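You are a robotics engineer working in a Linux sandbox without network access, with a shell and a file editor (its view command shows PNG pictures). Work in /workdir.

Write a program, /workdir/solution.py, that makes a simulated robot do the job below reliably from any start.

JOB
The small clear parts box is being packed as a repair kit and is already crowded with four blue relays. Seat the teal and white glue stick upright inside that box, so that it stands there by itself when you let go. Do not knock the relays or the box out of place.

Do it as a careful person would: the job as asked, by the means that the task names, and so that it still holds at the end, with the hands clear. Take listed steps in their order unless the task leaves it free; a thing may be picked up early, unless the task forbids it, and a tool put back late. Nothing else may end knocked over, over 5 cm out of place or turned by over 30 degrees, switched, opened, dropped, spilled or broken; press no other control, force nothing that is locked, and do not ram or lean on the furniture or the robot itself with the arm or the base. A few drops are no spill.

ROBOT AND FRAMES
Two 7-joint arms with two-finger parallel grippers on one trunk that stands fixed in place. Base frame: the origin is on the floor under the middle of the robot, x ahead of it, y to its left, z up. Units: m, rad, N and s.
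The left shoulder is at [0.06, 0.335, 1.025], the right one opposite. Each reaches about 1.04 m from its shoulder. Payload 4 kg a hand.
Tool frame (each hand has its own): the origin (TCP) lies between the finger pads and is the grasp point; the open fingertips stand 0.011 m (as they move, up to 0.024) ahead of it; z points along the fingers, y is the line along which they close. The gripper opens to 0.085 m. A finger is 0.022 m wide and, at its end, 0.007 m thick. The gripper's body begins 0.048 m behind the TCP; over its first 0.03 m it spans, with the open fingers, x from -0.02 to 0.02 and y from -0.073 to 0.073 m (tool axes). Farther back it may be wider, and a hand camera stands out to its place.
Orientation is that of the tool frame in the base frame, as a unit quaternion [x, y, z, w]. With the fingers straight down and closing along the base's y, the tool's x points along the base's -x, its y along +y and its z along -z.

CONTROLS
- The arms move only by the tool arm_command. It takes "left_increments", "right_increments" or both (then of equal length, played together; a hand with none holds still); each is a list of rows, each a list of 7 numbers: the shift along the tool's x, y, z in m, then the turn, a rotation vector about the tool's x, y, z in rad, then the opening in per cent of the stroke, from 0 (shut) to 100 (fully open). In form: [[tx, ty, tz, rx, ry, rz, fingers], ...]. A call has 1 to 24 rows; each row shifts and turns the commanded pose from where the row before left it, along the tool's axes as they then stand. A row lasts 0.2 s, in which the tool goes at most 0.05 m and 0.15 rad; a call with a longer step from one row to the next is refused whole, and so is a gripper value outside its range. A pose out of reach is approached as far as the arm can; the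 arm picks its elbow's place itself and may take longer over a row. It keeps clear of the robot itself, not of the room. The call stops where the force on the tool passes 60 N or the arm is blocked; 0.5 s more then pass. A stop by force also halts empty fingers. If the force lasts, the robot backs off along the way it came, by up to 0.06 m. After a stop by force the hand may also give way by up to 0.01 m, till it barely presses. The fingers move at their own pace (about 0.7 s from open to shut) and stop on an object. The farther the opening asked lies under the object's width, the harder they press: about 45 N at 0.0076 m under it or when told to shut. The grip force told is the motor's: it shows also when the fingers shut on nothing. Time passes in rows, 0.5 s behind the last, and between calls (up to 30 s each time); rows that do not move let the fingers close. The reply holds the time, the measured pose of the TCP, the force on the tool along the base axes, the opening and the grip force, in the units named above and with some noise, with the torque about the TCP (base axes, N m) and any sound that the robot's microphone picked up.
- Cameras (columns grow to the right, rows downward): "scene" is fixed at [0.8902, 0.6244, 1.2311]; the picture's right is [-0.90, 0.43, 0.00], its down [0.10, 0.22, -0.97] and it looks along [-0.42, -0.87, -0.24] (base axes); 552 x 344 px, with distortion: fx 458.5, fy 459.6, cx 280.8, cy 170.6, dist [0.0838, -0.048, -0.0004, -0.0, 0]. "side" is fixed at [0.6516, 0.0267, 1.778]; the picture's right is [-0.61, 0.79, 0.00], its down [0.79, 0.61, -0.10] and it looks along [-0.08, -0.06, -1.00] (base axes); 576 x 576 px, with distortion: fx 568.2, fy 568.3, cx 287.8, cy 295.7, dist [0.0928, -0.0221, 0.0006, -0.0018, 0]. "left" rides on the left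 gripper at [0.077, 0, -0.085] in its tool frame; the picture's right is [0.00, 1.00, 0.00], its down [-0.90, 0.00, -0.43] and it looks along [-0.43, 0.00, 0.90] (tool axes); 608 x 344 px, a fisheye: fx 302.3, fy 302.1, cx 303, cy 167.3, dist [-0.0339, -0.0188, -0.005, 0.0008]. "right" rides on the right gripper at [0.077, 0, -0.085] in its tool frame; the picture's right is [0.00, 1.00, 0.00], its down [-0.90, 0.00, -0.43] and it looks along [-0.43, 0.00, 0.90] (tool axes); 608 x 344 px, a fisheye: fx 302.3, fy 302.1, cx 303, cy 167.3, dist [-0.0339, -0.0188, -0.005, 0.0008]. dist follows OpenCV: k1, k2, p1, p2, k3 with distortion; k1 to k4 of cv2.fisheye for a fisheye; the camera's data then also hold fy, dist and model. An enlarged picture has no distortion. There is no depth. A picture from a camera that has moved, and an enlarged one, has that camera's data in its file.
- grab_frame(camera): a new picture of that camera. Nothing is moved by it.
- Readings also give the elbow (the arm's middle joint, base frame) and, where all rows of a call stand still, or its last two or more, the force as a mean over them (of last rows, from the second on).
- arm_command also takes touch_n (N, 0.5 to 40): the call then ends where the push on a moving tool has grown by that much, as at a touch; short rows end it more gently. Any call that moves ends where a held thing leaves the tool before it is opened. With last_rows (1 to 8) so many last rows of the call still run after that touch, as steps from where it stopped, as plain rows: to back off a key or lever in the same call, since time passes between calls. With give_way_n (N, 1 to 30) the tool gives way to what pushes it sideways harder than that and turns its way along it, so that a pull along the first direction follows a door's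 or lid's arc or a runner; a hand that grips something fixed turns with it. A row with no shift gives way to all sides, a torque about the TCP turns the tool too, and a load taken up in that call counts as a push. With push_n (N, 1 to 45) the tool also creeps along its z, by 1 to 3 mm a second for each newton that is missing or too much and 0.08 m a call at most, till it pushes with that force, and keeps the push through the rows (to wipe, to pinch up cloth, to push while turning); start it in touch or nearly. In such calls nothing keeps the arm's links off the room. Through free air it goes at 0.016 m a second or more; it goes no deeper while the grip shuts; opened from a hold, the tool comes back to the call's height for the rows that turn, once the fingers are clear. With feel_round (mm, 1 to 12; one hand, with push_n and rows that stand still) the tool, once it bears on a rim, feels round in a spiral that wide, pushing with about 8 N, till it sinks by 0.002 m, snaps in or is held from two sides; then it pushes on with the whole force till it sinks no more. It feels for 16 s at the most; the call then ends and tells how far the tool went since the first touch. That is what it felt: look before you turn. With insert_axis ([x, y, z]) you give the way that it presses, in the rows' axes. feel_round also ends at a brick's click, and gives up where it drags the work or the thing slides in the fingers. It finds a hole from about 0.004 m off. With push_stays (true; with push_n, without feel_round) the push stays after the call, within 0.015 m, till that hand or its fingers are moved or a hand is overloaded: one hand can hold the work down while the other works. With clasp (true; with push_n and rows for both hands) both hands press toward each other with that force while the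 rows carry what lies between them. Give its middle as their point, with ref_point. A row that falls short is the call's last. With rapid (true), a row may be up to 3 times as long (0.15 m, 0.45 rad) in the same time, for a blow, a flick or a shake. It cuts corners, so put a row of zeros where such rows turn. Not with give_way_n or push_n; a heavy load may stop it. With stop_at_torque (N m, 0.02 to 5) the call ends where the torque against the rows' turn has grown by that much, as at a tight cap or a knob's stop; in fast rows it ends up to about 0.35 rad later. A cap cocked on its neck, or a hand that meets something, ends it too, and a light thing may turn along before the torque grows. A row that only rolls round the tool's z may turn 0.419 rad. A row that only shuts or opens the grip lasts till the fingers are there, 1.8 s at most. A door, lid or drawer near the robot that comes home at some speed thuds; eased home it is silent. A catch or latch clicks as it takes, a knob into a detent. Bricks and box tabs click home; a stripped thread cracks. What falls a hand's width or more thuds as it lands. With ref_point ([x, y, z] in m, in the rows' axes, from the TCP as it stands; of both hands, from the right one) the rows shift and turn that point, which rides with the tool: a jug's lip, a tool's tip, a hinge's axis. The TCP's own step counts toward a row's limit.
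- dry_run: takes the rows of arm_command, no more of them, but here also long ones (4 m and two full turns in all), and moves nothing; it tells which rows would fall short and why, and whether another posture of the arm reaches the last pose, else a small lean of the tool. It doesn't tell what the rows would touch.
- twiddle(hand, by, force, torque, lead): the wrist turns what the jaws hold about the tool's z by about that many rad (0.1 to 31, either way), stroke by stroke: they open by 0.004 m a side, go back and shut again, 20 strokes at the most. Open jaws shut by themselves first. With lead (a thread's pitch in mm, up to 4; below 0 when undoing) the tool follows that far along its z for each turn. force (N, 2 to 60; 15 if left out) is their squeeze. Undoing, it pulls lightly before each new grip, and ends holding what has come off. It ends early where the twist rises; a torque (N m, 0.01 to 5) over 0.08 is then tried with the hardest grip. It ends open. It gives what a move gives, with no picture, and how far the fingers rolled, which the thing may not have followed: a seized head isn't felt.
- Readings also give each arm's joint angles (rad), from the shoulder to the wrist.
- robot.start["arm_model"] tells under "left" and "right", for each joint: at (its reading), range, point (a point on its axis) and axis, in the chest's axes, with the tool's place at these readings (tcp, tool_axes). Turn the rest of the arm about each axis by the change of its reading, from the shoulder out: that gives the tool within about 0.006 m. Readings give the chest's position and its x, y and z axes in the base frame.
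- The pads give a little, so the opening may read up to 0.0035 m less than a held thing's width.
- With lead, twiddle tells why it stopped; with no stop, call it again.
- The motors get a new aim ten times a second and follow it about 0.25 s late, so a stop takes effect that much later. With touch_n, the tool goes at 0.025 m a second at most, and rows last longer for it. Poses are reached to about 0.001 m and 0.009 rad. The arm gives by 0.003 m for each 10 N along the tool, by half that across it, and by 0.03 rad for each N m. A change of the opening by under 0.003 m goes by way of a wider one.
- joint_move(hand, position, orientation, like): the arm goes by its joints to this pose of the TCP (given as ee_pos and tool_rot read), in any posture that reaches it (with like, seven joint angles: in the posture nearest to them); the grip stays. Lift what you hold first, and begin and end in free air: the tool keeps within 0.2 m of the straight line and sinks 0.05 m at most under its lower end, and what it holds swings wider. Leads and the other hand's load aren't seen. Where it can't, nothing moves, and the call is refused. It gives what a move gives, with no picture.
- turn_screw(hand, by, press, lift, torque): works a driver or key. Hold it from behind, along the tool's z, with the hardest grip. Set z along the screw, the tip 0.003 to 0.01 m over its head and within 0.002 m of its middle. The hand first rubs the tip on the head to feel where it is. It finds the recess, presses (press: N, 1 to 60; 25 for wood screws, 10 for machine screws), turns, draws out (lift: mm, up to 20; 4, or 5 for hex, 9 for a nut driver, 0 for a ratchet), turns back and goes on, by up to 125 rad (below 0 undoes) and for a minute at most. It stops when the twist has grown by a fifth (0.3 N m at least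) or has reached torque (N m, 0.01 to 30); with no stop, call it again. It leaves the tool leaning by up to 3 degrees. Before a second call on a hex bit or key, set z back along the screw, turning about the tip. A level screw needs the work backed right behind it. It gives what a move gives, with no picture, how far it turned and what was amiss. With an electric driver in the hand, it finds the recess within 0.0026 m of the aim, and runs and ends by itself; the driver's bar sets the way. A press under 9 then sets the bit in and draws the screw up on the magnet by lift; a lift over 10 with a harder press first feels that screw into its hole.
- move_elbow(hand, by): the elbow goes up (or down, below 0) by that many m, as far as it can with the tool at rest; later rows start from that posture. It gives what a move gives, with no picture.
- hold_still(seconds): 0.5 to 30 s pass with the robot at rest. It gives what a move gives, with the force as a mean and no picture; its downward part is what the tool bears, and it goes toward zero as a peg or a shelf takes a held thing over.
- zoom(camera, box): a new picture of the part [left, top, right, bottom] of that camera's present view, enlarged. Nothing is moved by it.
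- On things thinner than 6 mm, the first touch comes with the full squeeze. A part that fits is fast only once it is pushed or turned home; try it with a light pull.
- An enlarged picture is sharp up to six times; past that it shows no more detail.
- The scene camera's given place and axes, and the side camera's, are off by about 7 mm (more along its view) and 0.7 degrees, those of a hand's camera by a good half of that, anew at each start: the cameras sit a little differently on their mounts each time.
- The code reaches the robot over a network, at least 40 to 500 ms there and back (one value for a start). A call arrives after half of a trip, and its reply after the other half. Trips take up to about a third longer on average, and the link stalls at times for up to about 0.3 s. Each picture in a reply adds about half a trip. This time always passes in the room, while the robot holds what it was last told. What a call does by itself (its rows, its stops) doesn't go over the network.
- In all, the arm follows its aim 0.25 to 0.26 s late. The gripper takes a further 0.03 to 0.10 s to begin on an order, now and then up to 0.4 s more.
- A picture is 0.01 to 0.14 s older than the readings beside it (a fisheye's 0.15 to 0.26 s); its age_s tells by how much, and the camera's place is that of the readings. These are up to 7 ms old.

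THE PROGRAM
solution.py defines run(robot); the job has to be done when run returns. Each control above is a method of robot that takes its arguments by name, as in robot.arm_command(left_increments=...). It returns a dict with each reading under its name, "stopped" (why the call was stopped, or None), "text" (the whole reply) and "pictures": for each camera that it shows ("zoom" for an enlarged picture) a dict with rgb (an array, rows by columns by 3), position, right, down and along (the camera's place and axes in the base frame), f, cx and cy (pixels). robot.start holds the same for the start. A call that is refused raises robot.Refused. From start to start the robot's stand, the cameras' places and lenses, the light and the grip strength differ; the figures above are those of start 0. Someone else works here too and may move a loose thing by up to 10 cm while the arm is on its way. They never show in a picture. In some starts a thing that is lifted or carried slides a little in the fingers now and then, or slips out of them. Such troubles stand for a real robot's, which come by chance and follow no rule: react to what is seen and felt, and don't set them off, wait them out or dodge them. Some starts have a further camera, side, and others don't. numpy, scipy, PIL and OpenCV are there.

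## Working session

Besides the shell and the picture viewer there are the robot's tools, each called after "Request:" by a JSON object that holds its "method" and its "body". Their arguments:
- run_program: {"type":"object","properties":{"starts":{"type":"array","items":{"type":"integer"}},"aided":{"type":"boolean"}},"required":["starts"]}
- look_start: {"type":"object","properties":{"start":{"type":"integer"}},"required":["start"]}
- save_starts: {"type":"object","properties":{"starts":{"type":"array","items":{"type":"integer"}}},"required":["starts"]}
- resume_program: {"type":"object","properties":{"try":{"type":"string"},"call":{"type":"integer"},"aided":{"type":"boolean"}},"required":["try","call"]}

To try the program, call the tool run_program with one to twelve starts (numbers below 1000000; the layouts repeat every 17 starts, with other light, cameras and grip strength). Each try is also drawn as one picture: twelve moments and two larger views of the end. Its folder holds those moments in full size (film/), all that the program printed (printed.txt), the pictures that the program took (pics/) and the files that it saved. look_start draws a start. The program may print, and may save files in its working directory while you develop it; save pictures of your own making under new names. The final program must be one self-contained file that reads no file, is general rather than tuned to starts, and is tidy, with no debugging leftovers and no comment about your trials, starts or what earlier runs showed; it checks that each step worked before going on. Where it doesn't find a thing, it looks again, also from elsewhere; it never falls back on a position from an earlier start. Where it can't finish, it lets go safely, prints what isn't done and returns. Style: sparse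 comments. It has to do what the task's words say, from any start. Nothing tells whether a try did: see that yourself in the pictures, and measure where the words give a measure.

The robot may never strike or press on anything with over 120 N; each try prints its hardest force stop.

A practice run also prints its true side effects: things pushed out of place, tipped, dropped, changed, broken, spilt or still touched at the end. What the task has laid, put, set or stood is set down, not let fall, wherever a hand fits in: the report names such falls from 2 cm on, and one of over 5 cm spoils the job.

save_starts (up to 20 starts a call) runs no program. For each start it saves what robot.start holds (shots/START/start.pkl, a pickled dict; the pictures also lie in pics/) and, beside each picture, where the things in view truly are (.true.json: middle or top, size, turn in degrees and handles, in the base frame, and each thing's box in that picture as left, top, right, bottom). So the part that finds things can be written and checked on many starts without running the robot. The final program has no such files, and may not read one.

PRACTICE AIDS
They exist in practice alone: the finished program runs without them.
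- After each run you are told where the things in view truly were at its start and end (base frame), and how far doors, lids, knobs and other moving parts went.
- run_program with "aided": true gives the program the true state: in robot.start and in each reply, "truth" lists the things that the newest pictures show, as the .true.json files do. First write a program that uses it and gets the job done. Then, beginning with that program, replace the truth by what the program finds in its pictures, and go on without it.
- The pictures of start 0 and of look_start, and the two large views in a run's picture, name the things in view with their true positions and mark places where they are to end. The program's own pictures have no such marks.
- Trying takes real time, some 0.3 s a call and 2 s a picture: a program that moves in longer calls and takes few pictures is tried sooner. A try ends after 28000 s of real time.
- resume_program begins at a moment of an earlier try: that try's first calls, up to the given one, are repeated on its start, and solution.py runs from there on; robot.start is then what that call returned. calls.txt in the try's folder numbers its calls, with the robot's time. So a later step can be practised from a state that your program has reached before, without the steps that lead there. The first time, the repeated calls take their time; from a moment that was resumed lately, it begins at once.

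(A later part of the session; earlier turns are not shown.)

```bash
cd /workdir && sed -n 420,800p solution.py
```

```text
        self.mount = np.zeros(6)
        self.held = self.taken_at = None
        self.drift = np.zeros(3)

    def read(self, reply):
        self.position = np.array(reply[self.name + "_ee_pos"], float)
        self.axes = Rotation.from_quat(reply[self.name + "_tool_rot"]).as_matrix()
        self.width = reply[self.name + "_grip_width"]

    def heading(self, point):
        return np.arctan2(point[1] - self.shoulder[1], point[0] - self.shoulder[0])

    def reaches(self, position, axes):
        return np.linalg.norm(position - HAND_LENGTH * axes[:, 2] - self.shoulder) < WRIST_REACH

    def facing(self, point, lean=GRASP_LEAN):
        """Tool axes for work at the point, turned aside from the other hand as far as the reach allows."""
        options = [posture(self.heading(point) + offset * self.side, lean) for offset in (0.35, 0.2, 0)]
        return next((axes for axes in options if self.reaches(point, axes)), options[-1])

    # Moving

    def command(self, rows, **options):
        reply = self.robot.arm_command(**{self.name + "_increments": np.array(rows).tolist()}, **options)
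        return reply["stopped"]

    def settle(self):
        self.read(self.robot.hold_still(seconds=0.8))
        if self.held and self.width < 1.5 * STICK_RADIUS:
            self.held, self.aim = None, (self.position, self.axes)
            raise Slipped

    def finish(self, position, axes, stopped):
        self.settle()
        arrived = (not stopped and np.linalg.norm(self.position - position) < 0.005
                   and Rotation.from_matrix(self.axes.T @ axes).magnitude() < 0.04)
        self.aim = (position, axes) if arrived else (self.position, self.axes)
        return arrived

    def move(self, position, axes=None, step=0.03, **options):
        """Straight move from the last commanded pose; tells whether it got there."""
        start, start_axes = self.aim
        axes = start_axes if axes is None else axes
        shift, rotation = position - start, Rotation.from_matrix(start_axes.T @ axes).as_rotvec()
        count = int(max(np.linalg.norm(shift) / step, np.linalg.norm(rotation) / min(0.12, 10 * step))) + 1
        rows = [[*(shift @ start_axes @ turn(rotation * i / count) / count), *(rotation / count), self.opening]
                for i in range(count)]
        stopped = any(self.command(rows[i:i + 24], **options) for i in range(0, count, 24))
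        return self.finish(position, axes, stopped)

    def swing(self, position, axes):
        """Move by the joints, in free air, into a posture that leaves them room to go on."""
        easy = [0.2, 0.4, -0.2, 1.9, 0.0, 1.0 - float(np.arccos(-axes[2, 2])), 0.0]
        for options in ({"like": easy}, {}):
            try:
                reply = self.robot.joint_move(hand=self.name, position=position.tolist(), **options,
                                              orientation=Rotation.from_matrix(axes).as_quat().tolist())
                return self.finish(position, axes, reply["stopped"])
            except self.robot.Refused:
                continue
        return self.move(position, axes)

    def rise(self, height):
        return self.move(np.append(self.aim[0][:2], max(height, self.aim[0][2])), step=0.015)

    def grip(self, opening):
        if opening != self.opening:
            self.opening = float(opening)
            self.command([[0, 0, 0, 0, 0, 0, self.opening]])
            self.settle()

    # Looking

    def viewpoint(self, target, axes, distance, pitch):
        """The pose that shows the target at this distance, so far below the picture's middle."""
        sight = self.camera_axes @ [0, np.sin(pitch), np.cos(pitch)]
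        return target - axes @ (self.camera_place + sight * distance), axes

    def glance(self):
        return View(self.robot.grab_frame(camera=self.name)["pictures"][self.name], self.name).correct(self.mount)

    def look(self, point, radius):
        """Enlarged picture of a ball round the point, or the whole picture if that is out of view."""
        local = ((point - self.position) @ self.axes - self.camera_place) @ self.camera_axes
        slopes = local[:2] / max(local[2], 1e-3)
        pixel = cv2.fisheye.distortPoints(slopes[None, None], np.eye(3), np.array(self.lens["dist"], float))[0, 0]
        pixel = pixel * self.lens["f"] + [self.lens["cx"], self.lens["cy"]]
        half = self.lens["f"] * radius / np.linalg.norm(local)
        low, high = np.clip([pixel - half, pixel + half], 0, self.lens["rgb"].shape[1::-1]).astype(int)
        if min(high - low) < 0.7 * half or np.abs(slopes).max() > 1.2:
            return self.glance()
        reply = self.robot.zoom(camera=self.name, box=[*low.tolist(), *high.tolist()])
        return View(reply["pictures"]["zoom"], self.name).correct(self.mount)

    # Handling the stick

    def pick(self, stick, position, axes):
        """Grips the stick in this pose, checking on the way that it is still there; tells whether it is held."""
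        self.move(position - 0.06 * axes[:, 2], axes, step=0.015)
        if not stick.is_shown(self.look(stick.cap, 0.04)):
            return False
        self.move(position, axes, step=0.005, touch_n=2)
        if np.linalg.norm(self.position - position) > 0.005 or not stick.is_shown(self.look(stick.cap, 0.04)):
            return False
        self.grip(0)
        if abs(self.width - 2 * CAP_RADIUS) > 0.005:
            return False
        self.held = Stick((stick.top - self.position) @ self.axes * [1, 0, 1], stick.axis @ self.axes * [1, 0, 1])
        self.taken_at = self.position, self.axes
        return True

    def stick(self):
        return Stick(self.position + self.axes @ self.held.top, self.axes @ self.held.axis)

    def upright(self, foot):
        """The pose in which the held stick stands upright with its foot here."""
        axes = self.facing(foot + UP * (STICK_LENGTH - GRASP_DEPTH), np.arccos(-self.held.axis[2]))
        axes = Rotation.align_vectors([UP], [axes @ self.held.axis])[0].as_matrix() @ axes
        return foot - axes @ self.held.foot, axes

    def carry(self, foot, step):
        """Takes the stick's foot there, upright, unless something is touched; learns the arm's steady error."""
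        arrived = self.move(*self.upright(foot - self.drift), step=step, touch_n=2)
        if arrived:
            self.drift += 0.5 * (self.stick().foot - foot)
        return arrived

    def put_down(self, position, axes):
        """Lowers the stick into about this pose of the hand, and lets go once it rests there."""
        self.move(position + UP * CARRY_HEIGHT, axes, step=0.015)
        touched = not self.move(position - UP * 0.01, step=0.003, touch_n=2)
        if not touched or np.linalg.norm(self.position - position) > 0.025:
            raise Unfinished("the stick could not be put down")
        self.let_go()

    def put_back(self):
        self.rise(self.taken_at[0][2] + CARRY_HEIGHT)
        self.put_down(*self.taken_at)

    def let_go(self):
        self.held = None
        self.grip(max(self.opening, HALF_OPEN))
        self.move(self.aim[0] - 0.09 * self.axes[:, 2], step=0.01)


class Job:
    def __init__(self, robot):
        self.robot = robot
        self.holder, self.watcher = self.hands = Hand(robot, "right"), Hand(robot, "left")
        self.safe_height = max(hand.shoulder[2] + 0.12 for hand in self.hands)
        self.relays = self.gap = self.box_axes = self.table = self.home = None

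    def parking(self, hand, offset=OVERVIEWS[0][0], lean=OVERVIEWS[0][1]):
        return np.array([0.6, offset * hand.side, self.safe_height]), posture(-0.3 * hand.side, lean)

    def park(self, hand, *overview):
        pose = self.parking(hand, *overview)
        if not hand.move(*pose):
            hand.swing(*pose)

    def watch(self, target, heading, lean):
        hand = self.watcher
        poses = [hand.viewpoint(target, posture(heading + offset, lean), 0.33, -0.12)
                 for offset in np.arange(0, 0.6, 0.1)]
        hand.move(*next((pose for pose in poses if hand.reaches(*pose)), poses[-1]))

    def search(self, colour, radius, width):
        """Yields likely places of this colour, from one overview after another."""
        for overview in OVERVIEWS:
            for hand in self.hands:
                self.park(hand, *overview)
            views = [View(self.robot.grab_frame(camera=name)["pictures"][name], name)
                     for name in ("scene", "side") if name in self.robot.start["pictures"]]
            yield from spot(views + [hand.glance() for hand in self.hands], colour, radius, width)[:3]

    def regroup(self):
        """Takes the empty hands up and back, open and in an easy posture."""
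        for hand in self.hands:
            hand.grip(max(hand.opening, HALF_OPEN))
            hand.rise(self.safe_height)
            hand.swing(*self.parking(hand))
            hand.grip(100)

    def survey(self, centre):
        """Measures the relays from several sides and calibrates the hand cameras on them."""
        if not spot([hand.look(centre, 0.07) for hand in self.hands], *RELAYS_PATCH):
            return False
        views = []
        for hand in self.hands:
            for offset, lean, roll, distance, pitch in SURVEY_VIEWS:
                axes = posture(hand.heading(centre) - offset * hand.side, lean, roll * hand.side)
                hand.move(*hand.viewpoint(centre, axes, distance, pitch))
                views.append(hand.look(centre, 0.055))
            if hand is self.holder:
                self.park(hand)
        self.watch(centre + UP * 0.01, *SIDE_VIEWS[0])
        views.append(self.watcher.look(centre, 0.055))
        relays = guess_relays(views, centre)
        if relays is None:
            return False
        relays, mounts, misfit = fit_relays(views, relays, [hand.name for hand in self.hands])
        if misfit > 0.0007:
            return False
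        for hand in self.hands:
            hand.mount = mounts[hand.name]
        self.relays = relays
        return True

    def find_gap(self):
        if not any(self.survey(centre) for centre in self.search(*RELAYS_PATCH)):
            raise Unfinished("the box with the four relays was not found")
        self.gap, room = widest_gap(self.relays)
        self.box_axes = np.linalg.svd(self.relays[:, :2] - self.relays[:, :2].mean(axis=0))[2].T
        self.table = self.gap[2] - BOX_FLOOR
        if room < STICK_RADIUS:
            raise Unfinished("the relays leave no gap wide enough")

    def sight(self, cap):
        return fit_stick([hand.look(cap, 0.1) for hand in self.hands], cap)

    def find_stick(self):
        for cap in self.search(*CAP_PATCH):
            stick = self.sight(cap)
            if stick and -0.01 < stick.foot[2] - self.table < BOX_HEIGHT + STICK_LENGTH:
                return stick
        raise Unfinished("the glue stick was not found")

    def inspect(self, stick, side_view):
        """The stick as both hands see it from close by; None if it has gone from there."""
        self.watch(stick.cap, *side_view)
        axes = self.holder.facing(stick.cap)
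        self.holder.move(stick.cap - 0.11 * axes[:, 2] + 0.025 * UP, axes)
        return self.sight(stick.cap)

    def is_standing(self, stick):
        return stick is not None and stick.tilt < 0.12 and stick.foot[2] < self.table + 0.008

    def is_seated(self, stick):
        return self.is_standing(stick) and np.linalg.norm((stick.cap - self.gap)[:2]) < 0.007

    def measure(self):
        """Finds anew how the stick sits in the fingers; tells whether it and the relays were made out."""
        hand, expected = self.holder, self.holder.stick()
        views = [hand.look(expected.middle, 0.055),
                 self.watcher.look((expected.top + self.gap) / 2, (expected.top - self.gap)[2] / 2 + 0.025)]
        stick = fit_held_stick(views, expected, hand.axes[:, 1], self.relays)
        if stick:
            hand.held = Stick((stick.top - hand.position) @ hand.axes, stick.axis @ hand.axes)
        return stick is not None

    def line_up(self, height, tolerance):
        """Brings the foot over the gap at this height, correcting by sight."""
        for slack in (1, 1, 1.5, 2):
            if not (self.holder.carry(self.gap + UP * height, 0.005) and self.measure()):
                return False
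            stick = self.holder.stick()
            if np.linalg.norm((stick.foot - self.gap)[:2]) < slack * tolerance and stick.tilt < slack * 0.03:
                return True
        return False

    def lower(self):
        touched = not self.holder.carry(self.gap - UP * 0.005, 0.002)
        self.measure()
        return touched and self.is_seated(self.holder.stick())

    def insert(self):
        """Takes the held stick over the box and down into the gap; tells whether it rests there."""
        hand = self.holder
        for side_view in SIDE_VIEWS:
            hand.rise(self.gap[2] + CARRY_HEIGHT + (hand.position - hand.stick().foot)[2])
            self.watch(self.gap + UP * 0.025, *side_view)
            if self.line_up(CARRY_HEIGHT, 0.004) and self.line_up(HOVER_HEIGHT, 0.001) and self.lower():
                return True
        return False

    def seat(self, stick, side_view):
        """Moves the standing stick into the box; tells whether it then stands there by itself."""
        hand = self.holder
        stick = self.inspect(stick, side_view)
        if not (self.is_standing(stick) and hand.pick(stick, stick.cap, hand.facing(stick.cap))):
            return False
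        if not self.insert():
            hand.put_back()
            return False
        cap = hand.stick().cap
        hand.let_go()
        return self.is_seated(self.sight(cap))

    def clearance(self, position, axes):
        """How far the half-open hand stays above the table and the box."""
        points = position + HAND_POINTS @ axes.T
        over_box = (np.abs((points - self.gap)[:, :2] @ self.box_axes) < BOX_SIDES / 2 + 0.006).all(axis=1)
        return np.min(points[:, 2] - self.table - (BOX_HEIGHT + 0.002) * over_box)

    def fallen_grips(self, stick):
        """Yields cost, hand and pose of the grips that can lift a lying or leaning stick and stand it up."""
        for angle, lean in itertools.product(np.arange(0, 2 * np.pi, 0.05), np.arange(0.4, 2.3, 0.1)):
            inward = [np.cos(angle), np.sin(angle)] @ across(stick.axis)
            frame = np.c_[inward, np.cross(stick.axis, inward), stick.axis]
            axes = frame @ posture(0, lean)
            hands = [hand for hand in self.hands if hand.reaches(self.parking(hand)[0], axes)]
            if axes[2, 2] > -0.3 or not hands:
                continue
            tips = 0.023 * axes[:, 2] + 0.011 * (abs(np.cos(lean)) * inward - np.sin(lean) * stick.axis)
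            for bite, overlap in itertools.product(BITES, OVERLAPS):
                position = stick.top - stick.axis * bite + inward * overlap - tips
                if bite * np.cos(lean) > 0.045 or self.clearance(position, axes) < -0.001:
                    continue
                standing = self.home + UP * STICK_LENGTH + (position - stick.top) @ frame
                cramped = max(0.01 - self.clearance(standing, posture(0, lean)), 0)
                cost = (abs(lean - GRASP_LEAN) + 4 * abs(axes[2, 1]) + 0.015 / overlap
                        + 20 * abs(bite - CAP_LENGTH) + 10 * cramped)
                yield from ((cost, hand, position, axes) for hand in hands if hand.reaches(position, axes))

    def stand_up(self, stick):
        """Lifts the fallen stick and stands it where it stood at first."""
        grip = min(self.fallen_grips(stick), key=lambda grip: grip[0], default=None)
        if grip is None:
            raise Unfinished("the glue stick has fallen where no hand can grip it")
        _, hand, position, axes = grip
        free_air = self.parking(hand)[0]
        hand.grip(HALF_OPEN)
        if hand.swing(free_air, axes) and hand.pick(stick, position, axes):
            hand.rise(position[2] + CARRY_HEIGHT)
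            hand.move(free_air, axes, step=0.015)
            hand.taken_at = hand.upright(self.home)
            hand.swing(free_air, hand.taken_at[1])
            hand.put_down(*hand.taken_at)

    def attempt(self, side_view):
        """The next step from wherever the stick is; tells whether it then stands in the box."""
        stick = self.find_stick()
        if self.is_seated(stick):
            return True
        if self.home is None:
            self.home = np.append(stick.foot[:2], self.table)
        if not self.is_standing(stick):
            self.stand_up(stick)
            return False
        if self.relays is None:
            self.find_gap()
            stick = self.find_stick()
        return self.seat(stick, side_view)

    def work(self):
        self.regroup()
        self.find_gap()
        for side_view in 3 * SIDE_VIEWS:
            with contextlib.suppress(Slipped):
                if self.attempt(side_view):
                    return
            self.relays = None
            self.regroup()
        raise Unfinished("the stick would not stay in the fingers or in the gap")

    def clear_away(self):
        """Puts the stick back if it is still held, and takes the hands away."""
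        for hand in self.hands:
            try:
                if hand.held:
                    hand.put_back()
                self.park(hand)
            except (Unfinished, Slipped, self.robot.Refused) as error:
                print(f"Not done: the {hand.name} hand was not cleared: {error!r}")


def run(robot):
    job = Job(robot)
    try:
        job.work()
        print("The glue stick stands in the box.")
    except Exception as error:
        print(f"Not done: the glue stick does not stand in the box: {error}")
    finally:
        job.clear_away()
```

```bash
cd /workdir && ls runs | tail -20; cat runs/016_start22/dev.txt 2>/dev/null | head -80; ls runs/016_start22
```

```text
013_start4
014_start1
014_start5
014_start6
014_start7
014_start8
014_start9
015_start10
015_start11
015_start12
015_start13
015_start14
015_start16
015_start18
016_start19
016_start20
016_start21
016_start22
016_start23
016_start24
  1 t=0.9 arm_command right [0.3486, -0.1413, 1.1959] w=0.0851 j=[0.576, 0.087, 0.0, 1.288, 0.0, 1.768, 2.566]  
  3 t=8.4 joint_move right [0.6, -0.2198, 1.1449] w=0.0851 j=[-0.459, 0.042, -0.583, 1.974, -0.773, 0.197, 0.883]  
  5 t=11.0 arm_command left [0.3536, 0.1284, 1.1674] w=0.0851 j=[0.564, 0.105, -0.04, 1.36, 0.003, 1.677, 2.539]  
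  7 t=18.6 joint_move left [0.6002, 0.2203, 1.1449] w=0.0851 j=[-0.476, 0.044, -0.606, 1.972, -0.73, 0.192, 0.834]  
  9 t=21.1 arm_command right [0.6, -0.2198, 1.1449] w=0.0851 j=[-0.459, 0.042, -0.583, 1.974, -0.773, 0.197, 0.883]  
  11 t=23.6 arm_command left [0.6001, 0.2199, 1.1452] w=0.0851 j=[-0.475, 0.044, -0.604, 1.972, -0.728, 0.192, 0.833]  
  13 grab_frame scene [('glue ', [0.7, 0.02, 0.908], 0), ('clear', [0.82, -0.005, 0.885], 0)]
  14 grab_frame side [('glue ', [0.7, 0.02, 0.908], 0), ('clear', [0.82, -0.005, 0.885], 0)]
  15 grab_frame right [('glue ', [0.7, 0.02, 0.908], 0), ('clear', [0.82, -0.005, 0.885], 0)]
  16 grab_frame left [('glue ', [0.7, 0.02, 0.908], 0), ('clear', [0.82, -0.005, 0.885], 0)]
SPOT [[0.8225, -0.0063, 0.8766]]
  17 zoom right [('glue ', [0.7, 0.02, 0.908], 0), ('clear', [0.82, -0.005, 0.885], 0)]
  18 zoom left [('glue ', [0.7, 0.02, 0.908], 0), ('clear', [0.82, -0.005, 0.885], 0)]
SPOT [[0.8152, -0.0091, 0.876]]
  19 t=30.0 arm_command right [0.6706, -0.072, 1.0757] w=0.0851 j=[-0.161, 0.485, -0.759, 1.941, -0.606, -0.442, 0.817]  
  21 zoom right [('glue ', [0.7, 0.02, 0.908], 0), ('clear', [0.82, -0.005, 0.885], 0)]
  22 t=34.2 arm_command right [0.7388, -0.0238, 1.0316] w=0.0851 j=[0.037, 0.649, -0.433, 1.443, -0.304, 0.265, 1.199]  
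  24 zoom right [('glue ', [0.7, 0.02, 0.908], 0), ('clear', [0.82, -0.005, 0.885], 0)]
  25 t=39.5 arm_command right [0.7578, -0.061, 1.033] w=0.0851 j=[0.866, 0.661, 0.719, 1.494, -0.84, 0.286, -0.045]  
  27 zoom right [('glue ', [0.7, 0.02, 0.908], 0), ('clear', [0.82, -0.005, 0.885], 0)]
  28 t=43.4 arm_command right [0.7867, -0.0218, 1.038] w=0.0851 j=[0.595, 0.675, 0.36, 1.328, -0.716, 0.325, 0.572]  
  30 zoom right [('glue ', [0.7, 0.02, 0.908], 0), ('clear', [0.82, -0.005, 0.885], 0)]
  31 t=48.4 arm_command right [0.6011, -0.2202, 1.1461] w=0.0851 j=[0.169, 0.019, 0.063, 1.988, -0.866, 0.216, 0.96]  
  33 t=52.3 arm_command left [0.6718, 0.0601, 1.0782] w=0.0851 j=[-0.115, 0.482, -0.728, 1.916, -0.637, -0.421, 0.831]  
  35 zoom left [('glue ', [0.7, 0.02, 0.908], 0), ('clear', [0.82, -0.005, 0.885], 0)]
  36 t=56.5 arm_command left [0.7394, 0.013, 1.0326] w=0.0851 j=[0.063, 0.656, -0.417, 1.421, -0.305, 0.281, 1.187]  
  38 zoom left [('glue ', [0.7, 0.02, 0.908], 0), ('clear', [0.82, -0.005, 0.885], 0)]
  39 t=61.6 arm_command left [0.7581, 0.0496, 1.0331] w=0.0851 j=[0.859, 0.663, 0.691, 1.48, -0.819, 0.281, -0.056]  
  41 zoom left [('glue ', [0.7, 0.02, 0.908], 0), ('clear', [0.82, -0.005, 0.885], 0)]
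  42 t=65.6 arm_command left [0.7884, 0.0106, 1.0381] w=0.0851 j=[0.593, 0.686, 0.34, 1.307, -0.688, 0.325, 0.552]  
  44 zoom left [('glue ', [0.7, 0.02, 0.908], 0), ('clear', [0.82, -0.005, 0.885], 0)]
  45 t=70.1 arm_command left [0.7648, 0.1689, 1.0267] w=0.0851 j=[-0.349, 0.958, -0.494, 0.995, -0.712, 1.084, 1.655]  
  47 zoom left [('glue ', [0.7, 0.02, 0.908], 0), ('clear', [0.82, -0.005, 0.885], 0)]
FIT_RELAYS misfit 0.00010 mounts [[0.2, -0.3, -2.2, -1.3, -3.5, -4.7], [-3.6, -4.7, 0.7, -3.4, -1.0, -2.1]] four-blob views [1, 1, 1, 1, 1, 1, 1, 1, 0]
SURVEY True
WIDEST_GAP [[0.8179, -0.0041, 0.862], 0.014934041005691092]
  48 t=75.9 arm_command right [0.6012, -0.2199, 1.146] w=0.0851 j=[0.169, 0.021, 0.063, 1.988, -0.862, 0.216, 0.956]  
  50 t=80.3 arm_command left [0.599, 0.2217, 1.144] w=0.0851 j=[-0.38, 0.037, -0.49, 1.984, -0.873, 0.206, 0.981]  
  52 grab_frame scene [('glue ', [0.7, 0.02, 0.908], 0), ('clear', [0.82, -0.005, 0.885], 0)]
  53 grab_frame side [('glue ', [0.7, 0.02, 0.908], 0), ('clear', [0.82, -0.005, 0.885], 0)]
  54 grab_frame right [('glue ', [0.7, 0.02, 0.908], 0), ('clear', [0.82, -0.005, 0.885], 0)]
  55 grab_frame left [('glue ', [0.7, 0.02, 0.908], 0), ('clear', [0.82, -0.005, 0.885], 0)]
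SPOT [[0.7046, 0.0197, 0.9426]]
  56 zoom right [('glue ', [0.7, 0.02, 0.908], 0), ('clear', [0.82, -0.005, 0.885], 0)]
  57 zoom left [('glue ', [0.7, 0.02, 0.908], 0), ('clear', [0.82, -0.005, 0.885], 0)]
IS_SHOWN True 236 of 285
IS_SHOWN True 248 of 312
FIT_STICK Stick(foot=[0.6998 0.021  0.8617] axis=[ 0.001 -0.008  1.   ])
IS_SEATED False foot [-118.1   25.1   -0.3] cap [-118.    24.5   77.3] tilt 0.008
  58 t=88.2 arm_command left [0.6428, 0.1934, 1.0786] w=0.0851 j=[-0.592, 0.67, -0.62, 1.445, -0.787, 1.028, 1.77]  
  60 t=92.8 arm_command right [0.6096, 0.0055, 1.0203] w=0.0851 j=[1.422, 0.6, 0.918, 1.925, -0.916, -0.138, 0.29]  
  62 zoom right [('glue ', [0.7, 0.02, 0.908], 0), ('clear', [0.82, -0.005, 0.885], 0)]
  63 zoom left [('glue ', [0.7, 0.02, 0.908], 0), ('clear', [0.82, -0.005, 0.885], 0)]
IS_SHOWN True 260 of 404
IS_SHOWN True 147 of 169
FIT_STICK Stick(foot=[0.6988 0.0192 0.8602] axis=[0.017 0.005 1.   ])
  64 t=97.8 arm_command right [0.6503, 0.0115, 0.9664] w=0.0851 j=[1.162, 0.689, 0.635, 1.859, -0.778, -0.271, 0.173]  
  66 zoom right [('glue ', [0.7, 0.02, 0.908], 0), ('clear', [0.82, -0.005, 0.885], 0)]
IS_SHOWN True 181 of 325
  67 t=103.2 arm_command right [0.7012, 0.0196, 0.9377] w=0.0851 j=[1.031, 0.798, 0.555, 1.719, -0.724, -0.26, 0.136]  
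  69 zoom right [('glue ', [0.7, 0.02, 0.908], 0), ('clear', [0.82, -0.005, 0.885], 0)]
IS_SHOWN True 147 of 181
  70 t=106.9 arm_command right [0.701, 0.0196, 0.9379] w=0.0243 j=[1.031, 0.796, 0.555, 1.721, -0.723, -0.26, 0.134]  
PICK True
  72 t=110.5 arm_command right [0.7015, 0.0193, 1.0198] w=0.0243 j=[1.189, 0.723, 0.836, 1.656, -0.803, -0.007, 0.197]  
  74 t=113.3 arm_command right [0.7345, 0.0126, 1.0203] w=0.0243 j=[1.141, 0.782, 0.855, 1.573, -0.815, 0.024, 0.176]  
  76 t=115.8 arm_command right [0.731, 0.0188, 1.0148] w=0.0243 j=[1.232, 0.864, 0.979, 1.571, -0.817, 0.037, 0.159]  
FAULT drop path Stick(foot=[0.7331 0.0119 0.9373] axis=[-0.042  0.094  0.995])
  78 t=122.5 arm_command right [0.6774, 0.0143, 1.0401] w=0.0002 j=[1.4, 0.791, 1.096, 1.707, -0.801, 0.044, 0.145]  ['heard: thud']
  79 t=123.5 arm_command right [0.6788, 0.0149, 1.0412] w=0.0002 j=[1.398, 0.794, 1.101, 1.702, -0.801, 0.051, 0.143]  
  81 t=126.5 arm_command right [0.6786, 0.0148, 1.0411] w=0.0443 j=[1.398, 0.792, 1.1, 1.702, -0.801, 0.051, 0.143]  
  83 t=130.3 arm_command right [0.679, 0.0162, 1.1459] w=0.0443 j=[1.494, 0.771, 1.393, 1.532, -0.759, 0.379, 0.11]  
  85 t=138.2 joint_move right [0.6001, -0.2201, 1.1451] w=0.0443 j=[-0.412, 0.04, -0.534, 1.974, -0.782, 0.199, 0.883]  
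  87 t=141.2 arm_command right [0.6001, -0.22, 1.145] w=0.085 j=[-0.412, 0.04, -0.534, 1.974, -0.782, 0.201, 0.881]  
  89 t=144.5 arm_command left [0.6421, 0.1944, 1.1442] w=0.0851 j=[-0.581, 0.599, -0.611, 1.326, -0.764, 1.143, 1.625]  
  91 t=149.8 joint_move left [0.5996, 0.2199, 1.145] w=0.0851 j=[-0.527, 0.047, -0.651, 1.97, -0.761, 0.204, 0.873]  
  93 t=152.3 arm_command right [0.6001, -0.22, 1.145] w=0.085 j=[-0.412, 0.04, -0.534, 1.974, -0.782, 0.201, 0.881]  
  95 t=154.9 arm_command left [0.5998, 0.2202, 1.1454] w=0.0851 j=[-0.511, 0.044, -0.641, 1.97, -0.723, 0.195, 0.826]  
  97 grab_frame scene [('glue ', [0.657, -0.214, 0.013], 90), ('clear', [0.821, -0.005, 0.885], 0)]
  98 grab_frame side [('glue ', [0.657, -0.214, 0.013], 90), ('clear', [0.821, -0.005, 0.885], 0)]
calls.txt
dev.txt
film
film.png
log.pkl
pics
printed.txt
solution.py
```

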